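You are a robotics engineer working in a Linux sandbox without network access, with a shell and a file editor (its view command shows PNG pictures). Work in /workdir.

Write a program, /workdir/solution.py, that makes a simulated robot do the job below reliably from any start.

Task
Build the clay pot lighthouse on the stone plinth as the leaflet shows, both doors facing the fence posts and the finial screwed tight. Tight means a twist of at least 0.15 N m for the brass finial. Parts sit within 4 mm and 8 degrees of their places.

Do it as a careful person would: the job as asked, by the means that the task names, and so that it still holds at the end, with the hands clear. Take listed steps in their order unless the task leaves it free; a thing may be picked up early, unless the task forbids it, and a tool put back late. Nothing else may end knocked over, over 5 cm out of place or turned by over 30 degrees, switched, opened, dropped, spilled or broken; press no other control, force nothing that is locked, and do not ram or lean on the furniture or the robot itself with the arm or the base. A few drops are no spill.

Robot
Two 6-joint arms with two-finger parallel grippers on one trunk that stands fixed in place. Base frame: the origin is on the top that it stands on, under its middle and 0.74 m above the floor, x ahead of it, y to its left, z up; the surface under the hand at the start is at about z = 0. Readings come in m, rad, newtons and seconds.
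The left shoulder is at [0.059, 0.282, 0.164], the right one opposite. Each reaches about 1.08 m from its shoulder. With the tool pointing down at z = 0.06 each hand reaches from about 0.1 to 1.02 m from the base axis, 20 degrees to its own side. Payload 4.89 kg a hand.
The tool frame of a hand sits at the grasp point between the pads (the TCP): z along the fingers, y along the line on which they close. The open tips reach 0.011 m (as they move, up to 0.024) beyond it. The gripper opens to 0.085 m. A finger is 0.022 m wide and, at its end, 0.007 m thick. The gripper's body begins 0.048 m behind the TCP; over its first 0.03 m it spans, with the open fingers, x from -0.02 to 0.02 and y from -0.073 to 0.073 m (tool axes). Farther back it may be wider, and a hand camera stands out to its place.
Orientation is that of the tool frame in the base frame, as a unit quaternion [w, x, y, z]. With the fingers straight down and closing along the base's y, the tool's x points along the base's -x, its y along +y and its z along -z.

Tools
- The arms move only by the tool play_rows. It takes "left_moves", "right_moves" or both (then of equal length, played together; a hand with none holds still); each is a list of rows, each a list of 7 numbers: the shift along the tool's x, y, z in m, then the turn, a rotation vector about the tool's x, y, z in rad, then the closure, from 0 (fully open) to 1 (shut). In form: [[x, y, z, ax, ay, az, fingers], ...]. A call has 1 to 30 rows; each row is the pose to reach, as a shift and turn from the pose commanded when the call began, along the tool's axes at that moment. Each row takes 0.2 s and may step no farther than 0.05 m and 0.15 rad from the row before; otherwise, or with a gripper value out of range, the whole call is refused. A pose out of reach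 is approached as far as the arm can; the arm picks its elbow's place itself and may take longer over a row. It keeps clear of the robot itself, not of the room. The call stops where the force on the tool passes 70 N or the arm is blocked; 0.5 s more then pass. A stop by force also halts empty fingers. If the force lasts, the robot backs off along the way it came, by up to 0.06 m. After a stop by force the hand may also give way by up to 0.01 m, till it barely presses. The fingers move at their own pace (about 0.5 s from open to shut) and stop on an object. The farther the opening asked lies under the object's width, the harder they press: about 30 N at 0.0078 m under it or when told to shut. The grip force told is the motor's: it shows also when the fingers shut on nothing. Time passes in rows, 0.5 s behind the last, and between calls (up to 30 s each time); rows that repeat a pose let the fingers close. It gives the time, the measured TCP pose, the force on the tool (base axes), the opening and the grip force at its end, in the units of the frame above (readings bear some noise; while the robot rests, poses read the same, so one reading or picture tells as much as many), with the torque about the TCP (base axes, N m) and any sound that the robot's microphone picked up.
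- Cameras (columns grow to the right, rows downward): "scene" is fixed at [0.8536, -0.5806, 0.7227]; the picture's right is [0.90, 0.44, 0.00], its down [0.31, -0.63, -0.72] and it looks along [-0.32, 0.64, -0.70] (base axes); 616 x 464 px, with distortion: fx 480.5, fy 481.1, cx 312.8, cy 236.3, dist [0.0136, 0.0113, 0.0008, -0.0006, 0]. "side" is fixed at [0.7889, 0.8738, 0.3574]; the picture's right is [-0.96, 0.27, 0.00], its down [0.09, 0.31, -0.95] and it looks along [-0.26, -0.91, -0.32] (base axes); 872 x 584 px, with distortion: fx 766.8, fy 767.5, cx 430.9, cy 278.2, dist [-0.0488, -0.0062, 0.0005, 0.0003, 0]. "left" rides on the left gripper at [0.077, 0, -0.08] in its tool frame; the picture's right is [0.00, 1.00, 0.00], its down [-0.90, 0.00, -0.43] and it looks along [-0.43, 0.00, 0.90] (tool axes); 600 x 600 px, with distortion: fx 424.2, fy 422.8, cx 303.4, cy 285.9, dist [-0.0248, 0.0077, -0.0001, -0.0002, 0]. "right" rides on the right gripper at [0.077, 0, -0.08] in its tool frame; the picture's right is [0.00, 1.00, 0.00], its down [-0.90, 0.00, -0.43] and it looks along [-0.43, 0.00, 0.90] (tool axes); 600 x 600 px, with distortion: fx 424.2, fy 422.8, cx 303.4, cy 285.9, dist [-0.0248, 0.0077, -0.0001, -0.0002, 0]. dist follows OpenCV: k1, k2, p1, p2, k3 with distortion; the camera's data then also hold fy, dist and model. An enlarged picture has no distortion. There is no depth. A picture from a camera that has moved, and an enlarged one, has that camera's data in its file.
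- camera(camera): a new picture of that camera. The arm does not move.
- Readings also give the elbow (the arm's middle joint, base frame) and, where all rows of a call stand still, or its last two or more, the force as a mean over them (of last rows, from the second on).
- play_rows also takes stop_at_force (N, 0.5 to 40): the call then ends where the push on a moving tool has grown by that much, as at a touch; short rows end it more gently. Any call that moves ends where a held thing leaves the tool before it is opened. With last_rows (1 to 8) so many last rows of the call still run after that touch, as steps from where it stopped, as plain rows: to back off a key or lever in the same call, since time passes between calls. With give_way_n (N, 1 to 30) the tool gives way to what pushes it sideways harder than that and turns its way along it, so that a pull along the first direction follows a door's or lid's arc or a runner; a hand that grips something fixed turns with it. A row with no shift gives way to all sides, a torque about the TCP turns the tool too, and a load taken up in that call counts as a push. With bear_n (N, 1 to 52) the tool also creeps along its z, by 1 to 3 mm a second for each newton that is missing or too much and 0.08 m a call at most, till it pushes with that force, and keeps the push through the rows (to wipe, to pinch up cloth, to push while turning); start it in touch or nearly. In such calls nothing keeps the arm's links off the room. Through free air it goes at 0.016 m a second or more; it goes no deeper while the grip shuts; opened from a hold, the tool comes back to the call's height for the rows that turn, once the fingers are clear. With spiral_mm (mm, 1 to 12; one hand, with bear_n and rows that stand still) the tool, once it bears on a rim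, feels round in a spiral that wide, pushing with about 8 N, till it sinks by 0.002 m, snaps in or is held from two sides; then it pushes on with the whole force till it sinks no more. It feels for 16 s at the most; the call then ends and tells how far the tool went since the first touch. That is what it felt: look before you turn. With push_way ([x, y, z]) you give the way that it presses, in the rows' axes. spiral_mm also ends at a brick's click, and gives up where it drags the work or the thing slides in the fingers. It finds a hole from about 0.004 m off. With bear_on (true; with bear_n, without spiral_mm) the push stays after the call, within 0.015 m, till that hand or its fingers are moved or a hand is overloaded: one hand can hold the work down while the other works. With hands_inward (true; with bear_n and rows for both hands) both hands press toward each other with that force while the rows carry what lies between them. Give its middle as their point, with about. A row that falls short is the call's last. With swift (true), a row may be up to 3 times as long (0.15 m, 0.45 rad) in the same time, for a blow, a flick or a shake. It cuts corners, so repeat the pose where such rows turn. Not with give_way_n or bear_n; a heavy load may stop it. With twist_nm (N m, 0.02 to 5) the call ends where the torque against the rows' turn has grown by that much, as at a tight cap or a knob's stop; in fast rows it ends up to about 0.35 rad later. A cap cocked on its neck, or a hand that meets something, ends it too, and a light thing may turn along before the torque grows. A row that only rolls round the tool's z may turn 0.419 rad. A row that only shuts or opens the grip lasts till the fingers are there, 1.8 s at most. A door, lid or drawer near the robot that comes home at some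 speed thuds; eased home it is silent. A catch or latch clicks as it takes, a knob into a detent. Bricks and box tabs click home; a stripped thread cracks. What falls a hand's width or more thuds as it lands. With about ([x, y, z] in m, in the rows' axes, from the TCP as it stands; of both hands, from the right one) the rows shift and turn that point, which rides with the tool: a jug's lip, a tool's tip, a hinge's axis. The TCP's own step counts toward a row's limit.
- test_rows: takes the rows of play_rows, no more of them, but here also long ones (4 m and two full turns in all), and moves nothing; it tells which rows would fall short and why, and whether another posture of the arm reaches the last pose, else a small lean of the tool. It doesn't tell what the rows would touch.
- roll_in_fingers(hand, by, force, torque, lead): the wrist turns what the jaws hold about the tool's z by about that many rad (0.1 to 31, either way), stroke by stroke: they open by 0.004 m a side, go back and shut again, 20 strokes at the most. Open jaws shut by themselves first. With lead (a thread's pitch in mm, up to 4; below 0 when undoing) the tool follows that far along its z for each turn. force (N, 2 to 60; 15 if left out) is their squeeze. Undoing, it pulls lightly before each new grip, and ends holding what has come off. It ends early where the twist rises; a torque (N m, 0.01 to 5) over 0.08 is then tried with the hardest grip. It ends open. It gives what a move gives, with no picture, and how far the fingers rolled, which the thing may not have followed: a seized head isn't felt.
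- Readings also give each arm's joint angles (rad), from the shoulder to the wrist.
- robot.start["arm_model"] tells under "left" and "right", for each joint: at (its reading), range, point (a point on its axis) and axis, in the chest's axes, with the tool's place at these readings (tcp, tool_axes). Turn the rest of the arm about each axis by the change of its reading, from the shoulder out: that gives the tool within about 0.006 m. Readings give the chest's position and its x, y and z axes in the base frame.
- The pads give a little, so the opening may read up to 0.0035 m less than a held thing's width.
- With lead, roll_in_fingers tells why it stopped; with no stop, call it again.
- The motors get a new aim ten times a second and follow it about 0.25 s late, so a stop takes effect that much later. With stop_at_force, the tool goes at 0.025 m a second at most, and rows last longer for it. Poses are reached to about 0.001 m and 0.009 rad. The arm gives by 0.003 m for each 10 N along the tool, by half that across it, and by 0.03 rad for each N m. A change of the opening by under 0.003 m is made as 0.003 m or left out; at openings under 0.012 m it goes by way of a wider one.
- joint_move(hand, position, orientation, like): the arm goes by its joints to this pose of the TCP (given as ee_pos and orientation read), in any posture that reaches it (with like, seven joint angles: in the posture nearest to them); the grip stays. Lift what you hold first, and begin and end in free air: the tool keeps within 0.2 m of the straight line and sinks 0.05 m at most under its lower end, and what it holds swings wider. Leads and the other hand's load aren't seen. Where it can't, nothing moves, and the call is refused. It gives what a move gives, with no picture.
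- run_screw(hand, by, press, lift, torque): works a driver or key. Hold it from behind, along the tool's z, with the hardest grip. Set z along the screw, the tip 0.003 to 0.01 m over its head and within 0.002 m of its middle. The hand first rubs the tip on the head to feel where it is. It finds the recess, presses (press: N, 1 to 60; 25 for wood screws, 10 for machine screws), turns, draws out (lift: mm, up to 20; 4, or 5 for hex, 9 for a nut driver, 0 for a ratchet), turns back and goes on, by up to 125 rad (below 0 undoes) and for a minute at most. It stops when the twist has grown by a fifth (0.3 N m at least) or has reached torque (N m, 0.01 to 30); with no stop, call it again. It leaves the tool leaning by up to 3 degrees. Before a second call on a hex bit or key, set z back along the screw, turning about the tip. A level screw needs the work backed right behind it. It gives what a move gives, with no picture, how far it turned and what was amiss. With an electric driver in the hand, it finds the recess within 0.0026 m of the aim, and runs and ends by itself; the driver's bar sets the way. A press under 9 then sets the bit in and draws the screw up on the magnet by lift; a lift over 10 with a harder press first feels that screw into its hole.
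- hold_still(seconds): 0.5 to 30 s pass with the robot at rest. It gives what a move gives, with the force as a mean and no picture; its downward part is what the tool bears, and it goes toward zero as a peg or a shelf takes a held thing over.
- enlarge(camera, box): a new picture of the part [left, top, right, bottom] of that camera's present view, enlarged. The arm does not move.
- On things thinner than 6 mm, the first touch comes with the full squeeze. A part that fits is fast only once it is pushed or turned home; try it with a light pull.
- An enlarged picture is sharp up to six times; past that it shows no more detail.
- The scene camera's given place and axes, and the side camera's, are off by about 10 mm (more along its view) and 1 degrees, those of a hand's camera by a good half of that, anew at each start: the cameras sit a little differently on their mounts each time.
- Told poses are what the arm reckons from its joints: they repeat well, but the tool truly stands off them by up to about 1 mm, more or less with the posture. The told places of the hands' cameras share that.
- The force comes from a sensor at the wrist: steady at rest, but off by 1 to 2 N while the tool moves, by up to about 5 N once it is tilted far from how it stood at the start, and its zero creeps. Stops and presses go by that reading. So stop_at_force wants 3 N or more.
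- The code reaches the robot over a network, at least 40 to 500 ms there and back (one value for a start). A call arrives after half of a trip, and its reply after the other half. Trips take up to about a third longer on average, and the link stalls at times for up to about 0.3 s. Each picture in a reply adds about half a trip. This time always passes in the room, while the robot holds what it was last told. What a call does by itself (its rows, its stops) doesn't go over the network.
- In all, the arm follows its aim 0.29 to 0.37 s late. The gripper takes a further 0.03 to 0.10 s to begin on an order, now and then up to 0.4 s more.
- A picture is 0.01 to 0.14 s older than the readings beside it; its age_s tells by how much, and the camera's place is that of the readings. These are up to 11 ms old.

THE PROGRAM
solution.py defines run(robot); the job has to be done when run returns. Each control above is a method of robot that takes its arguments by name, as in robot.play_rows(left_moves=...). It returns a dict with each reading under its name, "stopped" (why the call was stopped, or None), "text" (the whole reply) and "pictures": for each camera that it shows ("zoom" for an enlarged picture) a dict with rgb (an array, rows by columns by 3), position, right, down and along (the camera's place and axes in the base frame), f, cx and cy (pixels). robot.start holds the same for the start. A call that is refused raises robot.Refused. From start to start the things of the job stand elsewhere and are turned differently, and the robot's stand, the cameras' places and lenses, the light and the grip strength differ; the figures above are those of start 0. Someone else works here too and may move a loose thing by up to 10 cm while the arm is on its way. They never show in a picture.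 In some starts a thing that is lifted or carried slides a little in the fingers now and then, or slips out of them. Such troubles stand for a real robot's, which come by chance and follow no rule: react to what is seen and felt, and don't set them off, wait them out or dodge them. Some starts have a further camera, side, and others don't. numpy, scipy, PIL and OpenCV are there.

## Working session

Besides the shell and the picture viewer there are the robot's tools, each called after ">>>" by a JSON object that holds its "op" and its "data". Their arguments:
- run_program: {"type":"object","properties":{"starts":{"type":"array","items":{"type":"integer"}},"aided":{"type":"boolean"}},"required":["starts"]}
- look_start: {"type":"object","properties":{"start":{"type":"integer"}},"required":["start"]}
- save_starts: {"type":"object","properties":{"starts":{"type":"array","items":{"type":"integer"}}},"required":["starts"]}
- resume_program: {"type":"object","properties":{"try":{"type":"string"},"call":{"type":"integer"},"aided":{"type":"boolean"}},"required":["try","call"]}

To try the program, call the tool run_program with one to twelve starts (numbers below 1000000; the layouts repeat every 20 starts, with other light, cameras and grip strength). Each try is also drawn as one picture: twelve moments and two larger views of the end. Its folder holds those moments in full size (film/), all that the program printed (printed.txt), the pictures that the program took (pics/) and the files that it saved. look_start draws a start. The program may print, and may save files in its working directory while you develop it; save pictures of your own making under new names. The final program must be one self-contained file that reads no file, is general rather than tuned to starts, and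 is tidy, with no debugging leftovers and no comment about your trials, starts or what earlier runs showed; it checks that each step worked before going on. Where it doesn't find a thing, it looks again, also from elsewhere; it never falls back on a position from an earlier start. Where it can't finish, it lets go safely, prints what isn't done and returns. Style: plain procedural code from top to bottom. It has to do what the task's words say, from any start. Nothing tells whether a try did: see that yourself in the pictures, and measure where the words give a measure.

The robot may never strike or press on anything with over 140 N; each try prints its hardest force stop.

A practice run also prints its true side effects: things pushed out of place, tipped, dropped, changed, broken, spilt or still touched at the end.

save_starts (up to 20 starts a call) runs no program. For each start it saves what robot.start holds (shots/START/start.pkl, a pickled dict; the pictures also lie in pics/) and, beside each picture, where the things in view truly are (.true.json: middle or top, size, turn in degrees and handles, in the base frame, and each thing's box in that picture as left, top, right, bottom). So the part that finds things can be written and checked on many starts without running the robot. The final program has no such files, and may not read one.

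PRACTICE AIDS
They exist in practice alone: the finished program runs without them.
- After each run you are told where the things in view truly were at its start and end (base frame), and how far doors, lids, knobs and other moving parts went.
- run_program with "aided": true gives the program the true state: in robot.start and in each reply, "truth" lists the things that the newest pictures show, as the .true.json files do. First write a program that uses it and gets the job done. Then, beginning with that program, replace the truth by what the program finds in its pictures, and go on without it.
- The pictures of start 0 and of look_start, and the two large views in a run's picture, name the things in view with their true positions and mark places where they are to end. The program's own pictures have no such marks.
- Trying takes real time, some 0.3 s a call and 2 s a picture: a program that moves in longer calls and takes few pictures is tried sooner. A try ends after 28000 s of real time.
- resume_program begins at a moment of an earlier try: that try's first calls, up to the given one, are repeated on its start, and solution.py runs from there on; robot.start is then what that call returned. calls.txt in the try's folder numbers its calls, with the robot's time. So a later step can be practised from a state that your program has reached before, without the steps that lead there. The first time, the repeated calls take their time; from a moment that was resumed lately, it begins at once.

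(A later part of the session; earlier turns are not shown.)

```bash
cd /workdir; sed -n 268,345p dev/v.py
```

```text
    pull = view["f"] / local[:, 2:] * np.c_[across, -(across * local[:, :2]).sum(1) / local[:, 2]]
    return offset, clear, pull @ R.T


def edge_weights(offset, clear, reach):
    return 2 * np.sqrt(np.maximum(clear, 0) / (1 + (offset / (0.3 * reach)) ** 2))


# ---------------------------------------------------------------- the parts


def outline(view, part):
    """The edges that a camera sees of a turned part: points, tangents, paints on either side."""
    kind = KINDS[part["kind"]]
    profile = kind["profile"]
    origin = (eye(view)[0] - part["p"]) @ part["R"]
    pixel = np.linalg.norm(origin) / view["f"]
    points, tangents = [], []
    for r, z in np.unique(profile[profile[:, 0] > 0], axis=0):
        angle = np.linspace(0, 2 * np.pi, int(12 + 1200 * r), endpoint=False)
        points.append(np.c_[r * np.cos(angle), r * np.sin(angle), z + 0 * angle])
        tangents.append(np.c_[-np.sin(angle), np.cos(angle), 0 * angle])
    for (r0, z0), (r1, z1) in zip(profile, profile[1:]):
        if z1 - z0 > 0.003:
            cosine = (r0 + (r1 - r0) / (z1 - z0) * (origin[2] - z0)) / max(np.hypot(*origin[:2]), 1e-6)
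            for sign in (-1, 1) if abs(cosine) < 0.98 else ():
                angle = np.arctan2(origin[1], origin[0]) + sign * np.arccos(cosine)
                ends = np.array([[r * np.cos(angle), r * np.sin(angle), z] for r, z in ((r0, z0), (r1, z1))])
                line = np.linspace(*ends, int(4 + 300 * (z1 - z0)))[1:-1]
                points.append(line)
                tangents.append(np.tile(unit(ends[1] - ends[0]), (len(line), 1)))
    points, tangents = np.vstack(points), np.vstack(tangents)
    rays = unit(points - origin)
    seen = cast(profile, origin, rays)[0] > np.linalg.norm(points - origin, axis=1) - 0.001
    seen &= points[:, 2] >= part.get("sunk", -1)
    points, tangents, rays = points[seen], tangents[seen], rays[seen]
    aside = pixel * unit(np.cross(rays, tangents))
    faces = np.stack([cast(profile, origin, unit(points + s * aside - origin))[1] for s in (-2, -0.1, 0.1, 2)], 1)
    colours = np.where(faces < 0, PLAIN, kind["faces"][faces])
    normals = unit(np.diff(profile, axis=0))
    crease = (normals[faces[:, 1]] * normals[faces[:, 2]]).sum(1) < 0.85
    keep = np.where(colours[:, 1] == colours[:, 2],
                    crease & (colours == colours[:, :1]).all(1) & (colours[:, 0] < HOLE),
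                    (colours[:, 0] == colours[:, 1]) & (colours[:, 2] == colours[:, 3]))
    sides = colours[:, 1:3]
    sides[(sides == STEEL).any(1)] = STEEL
    return part["p"] + points[keep] @ part["R"].T, tangents[keep] @ part["R"].T, sides[keep]


def fit_part(views, guess, stiffness, reaches, trust=0.0):
    """Moves a part till its outline lies on the edges in the views.

    stiffness (6 x 6) ties its turn and its centre to the guess. "score" tells the share of
    the outline that was found, leaving out the worst views."""
    part = dict(guess, score=0.0)
    half = KINDS[part["kind"]]["height"] / 2
    for reach in reaches:
        middle = centre(part)
        drift = np.r_[rotvec(part["R"] @ guess["R"].T), middle - centre(guess)]
        rows, wanted, shares = [stiffness], [-stiffness @ drift], []
        for view in views:
            if np.any(abs(project(view, middle) - view["c"]) > 1.2 * view["c"]):
                continue
            points, tangents, sides = outline(view, part)
            if len(points) < 10:
                continue
            pixels = float(np.clip(reach * view["f"] / np.linalg.norm(middle - view["p"]), 2, 30))
            offset, clear, pull = find_edges(view, points, tangents, sides, pixels, trust)
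            weight = edge_weights(offset, clear, pixels) * np.sqrt(12 / len(points))
            rows.append(np.c_[np.cross(points - middle, pull), pull] * weight[:, None])
            wanted.append(offset * weight)
            border = sides[:, 0] != sides[:, 1]
            if (clear[border] >= 0).mean() > (0.2 if trust else 0.5):
                shares.append((clear * (abs(offset) < 0.6 * pixels))[border & (clear >= 0)].mean())
        if not shares:
            return dict(part, score=0.0, views=0)
        best = sorted(shares)[(len(shares) - 1) // 3:]
        step = np.linalg.lstsq(np.vstack(rows), np.concatenate(wanted), rcond=None)[0]
```

```bash
cd /workdir; sed -n 1,560p dev/m.py
```

```text
def refit(views, part, reaches=(0.005, 0.003, 0.002, 0.0012)):
    stiffness = ties(0.002, 0.004, 0.0002) if part.get("flat") else ties(0.05, 0.004, 0.0015)
    return fit_part(views, part, stiffness, reaches, trust=0.7)


def settle(views, part):
    """Sets a part that stands nearly upright flat on the wood or stone under it."""
    level = min((0, BOARD_TOP, DECK), key=lambda level: abs(level - part["p"][2]))
    if lean(part) < min(0.003 / KINDS[part["kind"]]["radius"], 0.25) and abs(level - part["p"][2]) < 0.005:
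        middle = np.r_[centre(part)[:2], level + KINDS[part["kind"]]["height"] / 2]
        return refit(views, dict(part, **posed(part["kind"], middle, turn_z(yaw_of(part["R"]))), flat=True))
    axis = part["R"][:, 2]
    level = unit(np.cross(axis, UP))
    return dict(part, R=np.c_[np.cross(level, axis), level, axis], flat=False)


# ---------------------------------------------------------------- the arms

HANDS = ("right", "left")
SHOULDER = np.array([0.06, -0.42, 0.164])
UPPER_ARM, FOREARM, WRIST_ASIDE, WRIST_LINK, HAND_LENGTH = 0.425, 0.392, 0.134, 0.1, 0.242
JOINT_LOW, JOINT_HIGH = np.array([[-0.8, -1.2, 0.3, -1.0, 0.3, -2.98], [2.2, 1.6, 2.75, 4.6, 2.84, 2.98]])
HAND_BALLS = np.vstack([[(0, y, z, 0.024) for y in (-0.02, 0, 0.02) for z in (-0.072, -0.095)],
                        chain((0, 0, -0.125, 0.042), (0, 0, -0.19, 0.044), 4),
                        [(-0.04, 0, -0.082, 0.02), (-0.04, 0, -0.105, 0.02), (0.05, 0, -0.11, 0.02)],
                        [(0.08, y, -0.093, 0.03) for y in (-0.006, 0.006)]])
UPPER_BALLS = 20
ROLLS = np.arange(24) * np.pi / 12


def mirror(hand):
    return np.array([1, 1 if hand == "right" else -1, 1])


def other_hand(hand):
    return HANDS[hand == "right"]


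def dot(a, b):
    return (a * b).sum(-1)


def hand_axes(roll, tilt):
    """Fingers down, tilted so that the camera is on the upper side, and rolled about the vertical."""
    return turn(np.multiply.outer(roll, UP)) @ turn([0, np.pi + tilt, 0])


def joints_for(hand, p, R):
    """The six joint angles for poses of the TCP; NaN where the arm can't take the pose."""
    x, z = R[..., 0] * mirror(hand), R[..., 2] * mirror(hand)
    wrist = p * mirror(hand) - HAND_LENGTH * z - SHOULDER
    with np.errstate(invalid="ignore"):
        swing = np.arctan2(wrist[..., 1], wrist[..., 0]) - np.arcsin(
            WRIST_ASIDE / np.hypot(wrist[..., 0], wrist[..., 1]))
        out = np.stack([np.cos(swing), np.sin(swing), 0 * swing], -1)
        side = np.cross(UP, out)
        link = unit(np.cross(z, side))
        far, high = dot(wrist - WRIST_LINK * link, out), (wrist - WRIST_LINK * link)[..., 2]
        bend = np.arccos((far ** 2 + high ** 2 - UPPER_ARM ** 2 - FOREARM ** 2) / (2 * UPPER_ARM * FOREARM))
        lift = np.arctan2(far, high) - np.arctan2(FOREARM * np.sin(bend), UPPER_ARM + FOREARM * np.cos(bend))
        return np.stack([swing, lift, bend, lift + bend + np.arctan2(link[..., 2], dot(link, out)),
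                         np.arccos(dot(z, side)), np.arctan2(dot(np.cross(x, link), z), -dot(link, x))], -1)


def arm_shape(hand, q):
    """The TCP, the tool's axes and the balls that fill the arm (shoulder first), for joint angles."""
    swing, lift, bend, nod, wave, roll = np.moveaxis(q[..., None], -2, 0)
    out = np.cos(swing) * [1, 0, 0] + np.sin(swing) * [0, 1, 0]
    side = np.cross(UP, out)
    upper, fore, link = (np.sin(a) * out + np.cos(a) * UP for a in (lift, lift + bend, lift + bend + np.pi / 2 - nod))
    elbow = SHOULDER + UPPER_ARM * upper
    first = elbow + FOREARM * fore + WRIST_ASIDE * side
    second = first + WRIST_LINK * link
    z = np.cos(wave) * side + np.sin(wave) * np.cross(side, link)
    x = np.sin(roll) * np.cross(link, z) - np.cos(roll) * link
    limbs = [(SHOULDER + 0.07 * side, SHOULDER + 0.16 * side, 0.06, 4),
             (SHOULDER + 0.138 * side, elbow + 0.138 * side, 0.051, UPPER_BALLS - 4),
             (elbow + 0.14 * side, elbow + 0.02 * side, 0.06, 3),
             (elbow, elbow + FOREARM * fore, 0.048, 9), (first - 0.15 * side, first, 0.048, 4),
             (first - 0.015 * link, second, 0.048, 3), (second - 0.015 * z, second + 0.03 * z, 0.046, 2)]
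    middles = np.concatenate([np.linspace(a, b, count, axis=-2) for a, b, _, count in limbs], -2) * mirror(hand)
    radii = np.concatenate([np.full(count, radius) for _, _, radius, count in limbs])
    p, x, z = (v * mirror(hand) for v in (second + HAND_LENGTH * z, x, z))
    return p, np.stack([x, np.cross(z, x), z], -1), (middles, radii)


# ---------------------------------------------------------------- what is in the way


@functools.cache
def surface(kind, step=0.003):
    profile = KINDS[kind]["profile"]
    points = []
    for a, b in zip(profile, profile[1:]):
        for r, z in np.linspace(a, b, 1 + int(np.linalg.norm(b - a) / step), endpoint=False):
            angle = np.linspace(0, 2 * np.pi, 2 + int(2 * np.pi * r / step), endpoint=False)
            points.append(np.c_[r * np.cos(angle), r * np.sin(angle), z + 0 * angle])
    return np.vstack(points)


def furniture_points():
    """The leaflet's stand and the rag, as points."""
    leaflet, rag = STATE["leaflet"], STATE["rag"]
    sheet = grid(-LEAFLET_LENGTH, 0.004, -LEAFLET_HALF, LEAFLET_HALF + 0.004, 0.008, 0.004).reshape(-1, 3)
    sheet = np.vstack([sheet[:, ::-1] * [1, 1, -1] @ SHEET.T, sheet[sheet[:, 0] > -0.16]])
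    points = [leaflet["p"] + sheet @ leaflet["R"].T]
    if len(rag):
        spread = ((rag - rag.mean(0)) ** 2).sum(1)
        top = 0.11 * np.sqrt(np.clip(1 - spread / (2 * spread.mean()), 0.03, 1))
        points += [np.c_[rag[:, :2], share * top] for share in (0.25, 0.5, 0.75, 1)]
    return np.vstack(points)


def obstacles(without=None):
    """All that stands on the bench but one part, as a tree of points."""
    things = [part for part in STATE["loose"] + STATE["built"] if part is not without]
    if "right" in STATE["plinth"]:
        things += pegs(STATE["plinth"]["right"])
    points = [part["p"] + surface(part["kind"]) @ part["R"].T for part in things]
    return cKDTree(np.vstack(points + [STATE["furniture"]]), balanced_tree=False, compact_nodes=False)


def slab_gap(points):
    """Distance to the bench, the boards and the plinth."""
    gap = points[..., 2]
    for slab in STATE["boards"] + [dict(plinth, half=PLINTH_HALF, top=DECK) for plinth in STATE["plinth"].values()]:
        out = np.maximum(abs((points - slab["p"]) @ slab["R"])[..., :2] - slab["half"], 0)
        gap = np.minimum(gap, np.sqrt(dot(out, out) + np.maximum(points[..., 2] - slab["top"], 0) ** 2))
    return gap


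def leaflet_gap(arm):
    """The upper arm passes close behind the leaflet, and some places can't be reached without brushing it."""
    if "leaflet" not in STATE:
        return np.ones(arm[0].shape[:-2])
    local = (arm[0] - STATE["leaflet"]["p"]) @ STATE["leaflet"]["R"] @ SHEET
    beyond = local - np.clip(local, [0, -LEAFLET_HALF, 0], [0, LEAFLET_HALF, LEAFLET_LENGTH])
    return (np.linalg.norm(beyond, axis=-1) - arm[1]).min(-1)


def bulk(p, R, arm):
    """A few big balls round an arm and its hand."""
    hand = carried(p, R, np.array([[0, 0, -0.04, 0.08], [0.03, 0, -0.11, 0.085], [0, 0, -0.18, 0.05]]))
    return np.concatenate([arm[0][..., ::2, :], hand[0]], -2), np.r_[arm[1][::2] + 0.01, hand[1]]


def ball_gap(one, other):
    between = np.linalg.norm(one[0][..., :, None, :] - other[0][..., None, :, :], axis=-1)
    return (between - one[1][:, None] - other[1]).min((-1, -2))


def leeway(hand, q, width, scene, load=None):
    """The room left for the fingers, the hand, the arm and the joints, each as a multiple of what
    is barely comfortable. It is below 0 where a posture can't be had."""
    room = np.full(q.shape[:-1] + (5,), -1e3)
    spare = np.nan_to_num(np.minimum(q - JOINT_LOW, JOINT_HIGH - q).min(-1), nan=-1)
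    fits = spare > -0.07
    p, R, arm = arm_shape(hand, q[fits])
    tips = finger_balls(width)
    if load:
        points = load["p"] + surface(load["kind"], 0.009) @ load["R"].T
        tips = np.vstack([tips, np.c_[points, np.full(len(points), 0.002)]])
    groups = [carried(p, R, tips), carried(p, R, HAND_BALLS), (arm[0][:, UPPER_BALLS:], arm[1][UPPER_BALLS:])]
    gaps = [(np.minimum(scene.query(middles, distance_upper_bound=far)[0], far) - radii).min(-1)
            for (middles, radii), far in zip(groups, (0.05, 0.09, 0.14))]
    floors = [(slab_gap(middles) - radii).min(-1) for middles, radii in groups]
    other = other_hand(hand)
    idle = ball_gap(bulk(p, R, arm), bulk(*arm_shape(other, STATE["idle"][other])))
    own = ball_gap((groups[1][0], groups[1][1] + 0.01), (arm[0][:, :32], arm[1][:32]))
    room[fits] = np.stack([np.minimum((gaps[0] - 0.001) / 0.004, floors[0] / 0.0003),
                           np.minimum((gaps[1] - 0.003) / 0.008, (floors[1] - 0.001) / 0.003),
                           (np.min([gaps[2], floors[2], own, idle - 0.01], 0) - 0.008) / 0.02,
                           (spare[fits] + 0.01) / 0.08,
                           1 / np.interp(leaflet_gap(arm), [-0.06, 0, 0.004, 0.015], [25, 6, 1, 0.01])], -1)
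    return room


def crossing(hand, p):
    """A cost for reaching over to the other hand's side."""
    return 10 * np.maximum(p[..., 1] * mirror(hand)[1] - 0.12, 0)


def crowding(room):
    return np.where((room > 0).all(-1), (1 / np.maximum(room, 1e-3)).sum(-1), np.inf)


# ---------------------------------------------------------------- moving


class Trouble(Exception):
    """Something didn't go as planned."""


def call(name, **arguments):
    robot = STATE["robot"]
    try:
        reply = getattr(robot, name)(**arguments)
    except robot.Refused as refusal:
        raise Trouble(f"{name} was refused: {refusal}") from None
    if "left_ee_pos" in reply:
        STATE["reply"] = reply
    if "hand" in arguments:
        STATE["aim"][arguments["hand"]] = pose(arguments["hand"])
    trace(name, arguments, reply)  # DEV
    return reply


def reading(hand, name):
    return np.array(STATE["reply"][f"{hand}_{name}"], float)


def pose(hand):
    return reading(hand, "ee_pos"), Rotation.from_quat(np.roll(reading(hand, "orientation"), -1)).as_matrix()


def joints(hand):
    return np.delete(reading(hand, "joint angles"), 2)


def check_hold(hand, stopped):
    if "left the tool" in str(stopped):
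        call("hold_still", seconds=1)
    held = STATE["held"]
    if held and reading(hand, "width") < held["width"] / 2:
        STATE.update(held=None, last=pose(hand)[0])
        raise Trouble(f"the {held['kind']} slipped out of the fingers")


def play(hand, places, axes, touching=False, **options):
    """Takes the TCP through these poses; gives False where a touch or a block stopped it.

    Rows count from the commanded pose, which is kept as "aim". In free air the aim is drawn
    toward the measured pose, which takes out the arm's steady error."""
    closure = float(np.clip(1 - STATE["opening"][hand] / OPEN, 0, 1))
    for first in range(0, len(places), 20):
        (p0, R0), poses = STATE["aim"][hand], list(zip(places, axes))[first:first + 20]
        rows = [[*map(float, (p - p0) @ R0), *map(float, rotvec(R0.T @ R)), closure] for p, R in poses]
        stopped = call("play_rows", **{f"{hand}_moves": rows}, **options)["stopped"]
        (p, R), (p1, R1) = poses[-1], pose(hand)
        short = np.linalg.norm(p1 - p) > 0.01
        share = 1 if stopped or short else 0 if touching else 0.5
        STATE["aim"][hand] = p + share * (p1 - p), turn(share * rotvec(R1 @ R.T)) @ R
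        check_hold(hand, stopped)
        if stopped:
            return False
        if short:
            raise Trouble("the arm fell short")
    return True


def slide(hand, p, R, step=0.02, **options):
    """A straight move; gives False where a touch stopped it."""
    p0, R0 = STATE["aim"][hand]
    spin = rotvec(R @ R0.T)
    count = int(max(np.linalg.norm(p - p0) / step, np.linalg.norm(spin) / 0.1)) + 1
    share = np.arange(1, count + 1)[:, None] / count
    return play(hand, p0 + share * (p - p0), turn(share * spin) @ R0, **options)


def rise(hand, height, step=0.015, **options):
    p, R = STATE["aim"][hand]
    return slide(hand, p + height * UP, R, step, **options)


def set_fingers(hand, opening):
    STATE["opening"][hand] = opening
    rise(hand, 0, touching=True)


def find_route(hand, start, end, scene):
    """The best way between two poses: up to some level, across by the joints, and down."""
    best, width = (np.inf, None), max(STATE["opening"][hand], float(reading(hand, "width")))
    middle = STATE["plinth"]["right"]["p"] if STATE["plinth"] else np.zeros(3)
    for level in (0, 0.13, 0.19, 0.25, 0.31, 0.37, 0.43):
        up, down = (joints_for(hand, np.linspace(p, np.r_[p[:2], max(p[2], level)], 2 + int(
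            max(level - p[2], 0) / 0.012)), R[None]) for p, R in (start, end))
        if np.isnan(up).any() or np.isnan(down).any():
            continue
        legs = [up, np.linspace(up[-1], down[-1], 2 + int(abs(down[-1] - up[-1]).max() / 0.03)), down[::-1]]
        q = np.vstack(legs)
        room = leeway(hand, q, width, scene, STATE["held"])
        room -= np.minimum(room[0] - 0.3, 0)
        across = arm_shape(hand, legs[1])[0] - middle
        beside_rod = (np.hypot(across[:, 0], across[:, 1]) < 0.18) & (across[:, 2] < 0.25)
        cost = 0.012 * len(q) + 0.1 * beside_rod.sum() + crowding(room.min(0) / 2) + crowding(room / 2).mean()
        if cost < best[0] and abs(np.diff(q, axis=0)).max() < 0.3:
            best = (cost, legs)
    return best[1]


def park_pose(hand):
    """High up and out of the other hand's way, with the plinth in the camera's view."""
    return np.array([0.27, -0.29, 0.56]) * mirror(hand), hand_axes(mirror(hand)[1], 0)


def go(hand, p, R):
    """Moves through free air to a pose, round all that is known to stand there."""
    use(hand)
    scene = obstacles()
    legs = find_route(hand, pose(hand), (p, R), scene)
    stops = [(np.array(place) * mirror(hand), hand_axes(roll * mirror(hand)[1], 0))
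             for roll in (0.0, 2.0, -1.5) for place in ((0.52, -0.25, 0.4), (0.56, 0.0, 0.36), (0.58, 0.2, 0.2))]
    while legs is None:
        if not stops:
            raise Trouble("there is no free way")
        stop = stops.pop(0)
        halves = find_route(hand, pose(hand), stop, scene), find_route(hand, stop, (p, R), scene)
        legs = None if None in halves else halves[0] + halves[1]
    rows = []
    for q in legs:
        places, axes, _ = arm_shape(hand, q)
        effort = np.max([np.linalg.norm(np.diff(places, axis=0), axis=1) / 0.038,
                         np.linalg.norm(rotvec(axes[1:] @ np.swapaxes(axes[:-1], 1, 2)), axis=1) / 0.12,
                         abs(np.diff(q, axis=0)).max(1) / 0.2], 0)
        if effort.sum() > 1e-3:
            count = int(effort.sum()) + 1
            marks = np.r_[np.arange(1, count), count - 0.3, count] / count * effort.sum()
            rows.append(np.stack([np.interp(marks, np.r_[0, effort.cumsum()], angles) for angles in q.T], 1))
    if rows and not play(hand, *arm_shape(hand, np.vstack(rows))[:2]):
        raise Trouble("the arm was stopped on its way")


def park(hand):
    if np.linalg.norm(pose(hand)[0] - park_pose(hand)[0]) > 0.005:
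        go(hand, *park_pose(hand))
    STATE["idle"][hand] = joints_for(hand, *pose(hand))


def use(hand):
    """Parks the other hand before this one goes to work."""
    if STATE["busy"] not in (None, hand):
        park(STATE["busy"])
    STATE["busy"] = hand


def unfold(hand):
    """Brings an arm that begins with its shoulder turned back into the usual posture."""
    if abs(joints(hand) - joints_for(hand, *pose(hand))).max() < 0.3:
        return
    home = joints_for(hand, np.array([0.35, -0.29, 0.49]) * mirror(hand), hand_axes(0.0, 0))
    for q in np.linspace(joints(hand), home, 9)[1:]:
        p, R, _ = arm_shape(hand, q)
        try:
            call("joint_move", hand=hand, position=p.tolist(), like=np.insert(q, 2, 0).tolist(),
                 orientation=np.roll(Rotation.from_matrix(R).as_quat(), 1).tolist())
        except Trouble:
            continue


# ---------------------------------------------------------------- looking

SURVEY = [(0.35, 0.27, 0.52, 33), (0.39, 0.33, 0.47, 12), (0.52, 0.31, 0.47, 0), (0.54, 0.16, 0.45, 0),
          (0.44, 0.2, 0.5, 18), (0.48, 0.07, 0.49, 20)]
SURVEY_SHIFTS = [(0, 0, 0), (-0.04, 0.04, -0.04), (0, -0.04, -0.07)]
BENCH = (0.14, 0.78, -0.6, 0.72)
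DOORS, REVERSIBLE = ("white pot", "cottage pot"), ("spacer", "bead")


def held_part():
    p, R = pose(STATE["busy"])
    return dict(kind=STATE["held"]["kind"], p=p + R @ STATE["held"]["p"], R=R @ STATE["held"]["R"])


def snap(hand):
    other = other_hand(hand)
    p, R, arm = arm_shape(other, joints(other))
    gripper = carried(p, R, np.vstack([finger_balls(float(reading(other, "width"))), HAND_BALLS]))
    picture = call("camera", camera=hand)["pictures"][hand]
    view = make_view(picture, hand, pose(hand)[0], float(reading(hand, "width")),
                     np.vstack([np.c_[arm], np.c_[gripper]]), STATE["built"] + ([held_part()] if STATE["held"] else []))
    keep(view)  # DEV
    return view


def overview(hand, shift):
    """Pictures of this hand's half of the bench from above."""
    views = []
    STATE["opening"][hand] = OPEN
    for x, y, z, tilt in SURVEY:
        R = hand_axes(0.0, np.radians(tilt))
        go(hand, np.array([x, -y, z]) * mirror(hand) + [0, 0.04, 0] + shift - R @ CAMERA_PLACE, R)
        views.append(snap(hand))
    return views


def measure_plinth(hand, views):
    """Looks down on the plinth from three sides, and learns its place and the camera's mount.

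    Also notes how it looks from the hand's parking place."""
    _, middle, yaw = max((spot_plinth(view) for view in views[-2:]), key=lambda sighting: sighting[0])
    above = np.r_[(middle + turn_z(yaw) @ ROD)[:2], 0.33]
    close = []
    for roll in np.radians([-90, 150, 30]) * mirror(hand)[1]:
        go(hand, above, hand_axes(roll, 0))
        close.append(snap(hand))
    plinth = calibrate(views[2:] + close)
    park(hand)
    if plinth["score"] > 0.5:
        watched = STATE["watched"][hand] = fit_plinth([snap(hand)], plinth, (5, 3, 2, 2))
        log("plinth", hand, plinth["p"] * 1000, np.degrees(yaw_of(plinth["R"])), plinth["score"], STATE["mount"][hand] * 1000, "parked", (watched["p"] - plinth["p"]) * 1000, watched["score"])  # DEV
        plinth["score"] = min(plinth["score"], watched["score"] + 0.1) * (plinth_shift(plinth, watched) < 0.008)
    return plinth


def plinth_shift(old, new):
    """How far the plinth's corners go between two poses, at the most."""
    return np.linalg.norm(new["p"] - old["p"]) + np.hypot(*PLINTH_HALF) * abs(yaw_of(new["R"] @ old["R"].T))


def move_plinth(old, new):
    spin, middle = new["R"] @ old["R"].T, old["p"]
    for thing in [*STATE["built"], *STATE["plinth"].values(), *STATE["watched"].values()]:
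        thing.update(p=new["p"] + spin @ (thing["p"] - middle), R=spin @ thing["R"])


def track_plinth(view):
    """Follows the plinth, which may creep under a push, where a close view shows enough of it."""
    old = STATE["plinth"][view["hand"]]
    new = fit_plinth([view], old, (6, 4, 3, 2, 2))
    log("track", (new["p"] - old["p"]) * 1000, "%.2f %.2f" % (np.degrees(yaw_of(new["R"] @ old["R"].T)), new["score"]))  # DEV
    if new["score"] > 0.85:
        move_plinth(old, new)


def plinth_has_moved():
    """Looks at the plinth with the parked hand's camera, and takes note if it stands elsewhere now."""
    view = snap(other_hand(STATE["busy"]))
    old = STATE["watched"][view["hand"]]
    new = fit_plinth([view], old, (4, 3, 2))
    log("watch", (new["p"] - old["p"]) * 1000, "%.2f %.2f" % (np.degrees(yaw_of(new["R"] @ old["R"].T)), new["score"]))  # DEV
    if new["score"] < 0.8:
        _, middle, yaw = spot_plinth(view, yaw_of(old["R"]) + np.radians(np.arange(-60, 61, 4)))
        far = fit_plinth([dict(view, screens=[])], dict(p=middle * [1, 1, 0], R=turn_z(yaw)), (7, 5, 3, 2, 2))
        log("WATCH", (far["p"] - old["p"]) * 1000, "%.2f %.2f" % (np.degrees(yaw_of(far["R"] @ old["R"].T)), far["score"]))  # DEV
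        new = best_scored([new, far])
    if new["score"] < 0.6 or plinth_shift(old, new) < 0.005:
        return False
    print("The plinth has been moved.")
    move_plinth(old, new)
    return True


def look_at(point, toward, distance=0.22):
    """A picture of a point, from as near the given direction as there is room for."""
    R = np.vstack([hand_axes(ROLLS, np.radians(tilt)) for tilt in (-20, 0, 20)])
    along = R @ CAMERA_AXES[:, 2]
    scene, choices = obstacles(), []
    for hand in HANDS:
        for far in (distance, distance + 0.07, distance + 0.14):
            p = point - far * along - R @ CAMERA_PLACE
            q = joints_for(hand, p, R)
            cost = (crowding(leeway(hand, q, OPEN, scene) / 3) + 20 * (1 + along @ unit(toward)) + 12 * far
                    + 0.3 * abs(np.nan_to_num(q - joints(hand))).max(1) + (hand != STATE["busy"]) + crossing(hand, p))
            choices += [(cost[k], hand, p[k], R[k]) for k in np.argsort(cost)[:2] if cost[k] < np.inf]
    for _, hand, p, R in sorted(choices, key=lambda choice: choice[0])[:5]:
        STATE["opening"][hand] = OPEN
        try:
            go(hand, p, R)
        except Trouble:
            continue
        return snap(hand)
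    raise Trouble("there is no room to look")


def learn_door(pot, views):
    """Turns the pot's own x to its door; looks round the pot where the door doesn't show."""
    for _ in range(5):
        bearing, seen = find_door(views, pot) if views else (0, False)
        if seen:
            pot.update(R=pot["R"] @ turn_z(bearing), door=True)
            return
        views = views + [look_at(centre(pot), pot["R"] @ turn_z(bearing)[:, 0] + UP)]
    forget(pot)
    raise Trouble(f"the door of the {pot['kind']} doesn't show")


def forget(part):
    STATE.update(loose=[other for other in STATE["loose"] if other is not part], last=part["p"])


def confirm(part, views):
    """Measures a part anew; where it isn't there any more, it is struck from the loose ones."""
    seen = refit(views[-1:], part)
    if seen["score"] > 0.45 and len(views) > 1:
        seen = refit(views, seen)
    log("confirm", part["kind"], (centre(seen) - centre(part)) * 1000, "lean %.1f score %.2f" % (np.degrees(lean(seen)), seen["score"]))  # DEV
    if seen["score"] < 0.5 or np.linalg.norm(centre(seen) - centre(part)) > 0.008:
        forget(part)
        raise Trouble(f"the {part['kind']} isn't where it was")
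    part.update(seen)


def flipped(part):
    return posed(part["kind"], centre(part), part["R"] * [1, -1, -1])


def likeness(views, part):
    """How well a pose agrees with the views, when it may shift a little in each of them."""
    shifted = [dict(part, p=part["p"] + shift * part["R"][:, 2]) for shift in np.linspace(-0.003, 0.003, 5)]
    return np.mean([max(refit([view], guess, (0.002, 0.0012, 0.0008, 0.0008))["score"] for guess in shifted)
                    for view in views])


def examine(part):
    """Measures a part that leans or lies from two sides, and makes sure which of its ends is which."""
    aside, views = unit(np.cross(part["R"][:, 2], UP)), []
    for slant in (0.4, 0.15):
        views += [look_at(centre(part), UP + side * slant * aside, distance=0.19) for side in (-1, 1)]
        confirm(part, views)
        if lean(part) < LYING:
            break
        lead = likeness(views, part) - likeness(views, flipped(part))
        log("ends %.2f" % lead)  # DEV
        if lead < 0:
            part.update(refit(views, flipped(part)))
        if abs(lead) > 0.1 or part["kind"] in REVERSIBLE:
            break
    part.update(settle(views, part), examined=True, door=False)


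def missing_kinds():
    kinds = list(ORDER)
    for part in STATE["loose"] + STATE["built"]:
        kinds.remove(part["kind"])
    return kinds


def take_stock(views, area=BENCH):
    """Adds the missing parts that these views show to the loose ones."""
    known = STATE["loose"] + STATE["built"] + pegs(STATE["plinth"]["right"])
    for part in find_parts(views, missing_kinds(), known, area):
        part = dict(settle(views, part), door=False)
        if part["kind"] in DOORS and part["flat"]:
            bearing, seen = find_door(views, part)
            part.update(R=part["R"] @ turn_z(bearing), door=seen)
        STATE["loose"].append(part)
        log("found", part["kind"], centre(part) * 1000, "lean %.1f score %.2f" % (np.degrees(lean(part)), part["score"]), part["flat"], part.get("door"))  # DEV


def search_bench():
    """Looks over the whole bench again, from new places, while parts are missing."""
    for shift in SURVEY_SHIFTS[1:]:
        if missing_kinds():
            take_stock([view for hand in (STATE["busy"], other_hand(STATE["busy"])) for view in overview(hand, shift)])


def search_near(point):
    """Looks for the missing parts round a point, then everywhere."""
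    point = np.r_[point[:2], 0.02]
    views = [look_at(point, turn_z(angle) @ [1, 0, 3], distance=0.34) for angle in np.radians([60, 180, 300])]
    take_stock(views, (point[0] - 0.18, point[0] + 0.18, point[1] - 0.18, point[1] + 0.18))
    search_bench()


def survey():
    """Finds the plinth, the furniture and the parts."""
    for hand in HANDS:
        unfold(hand)
```

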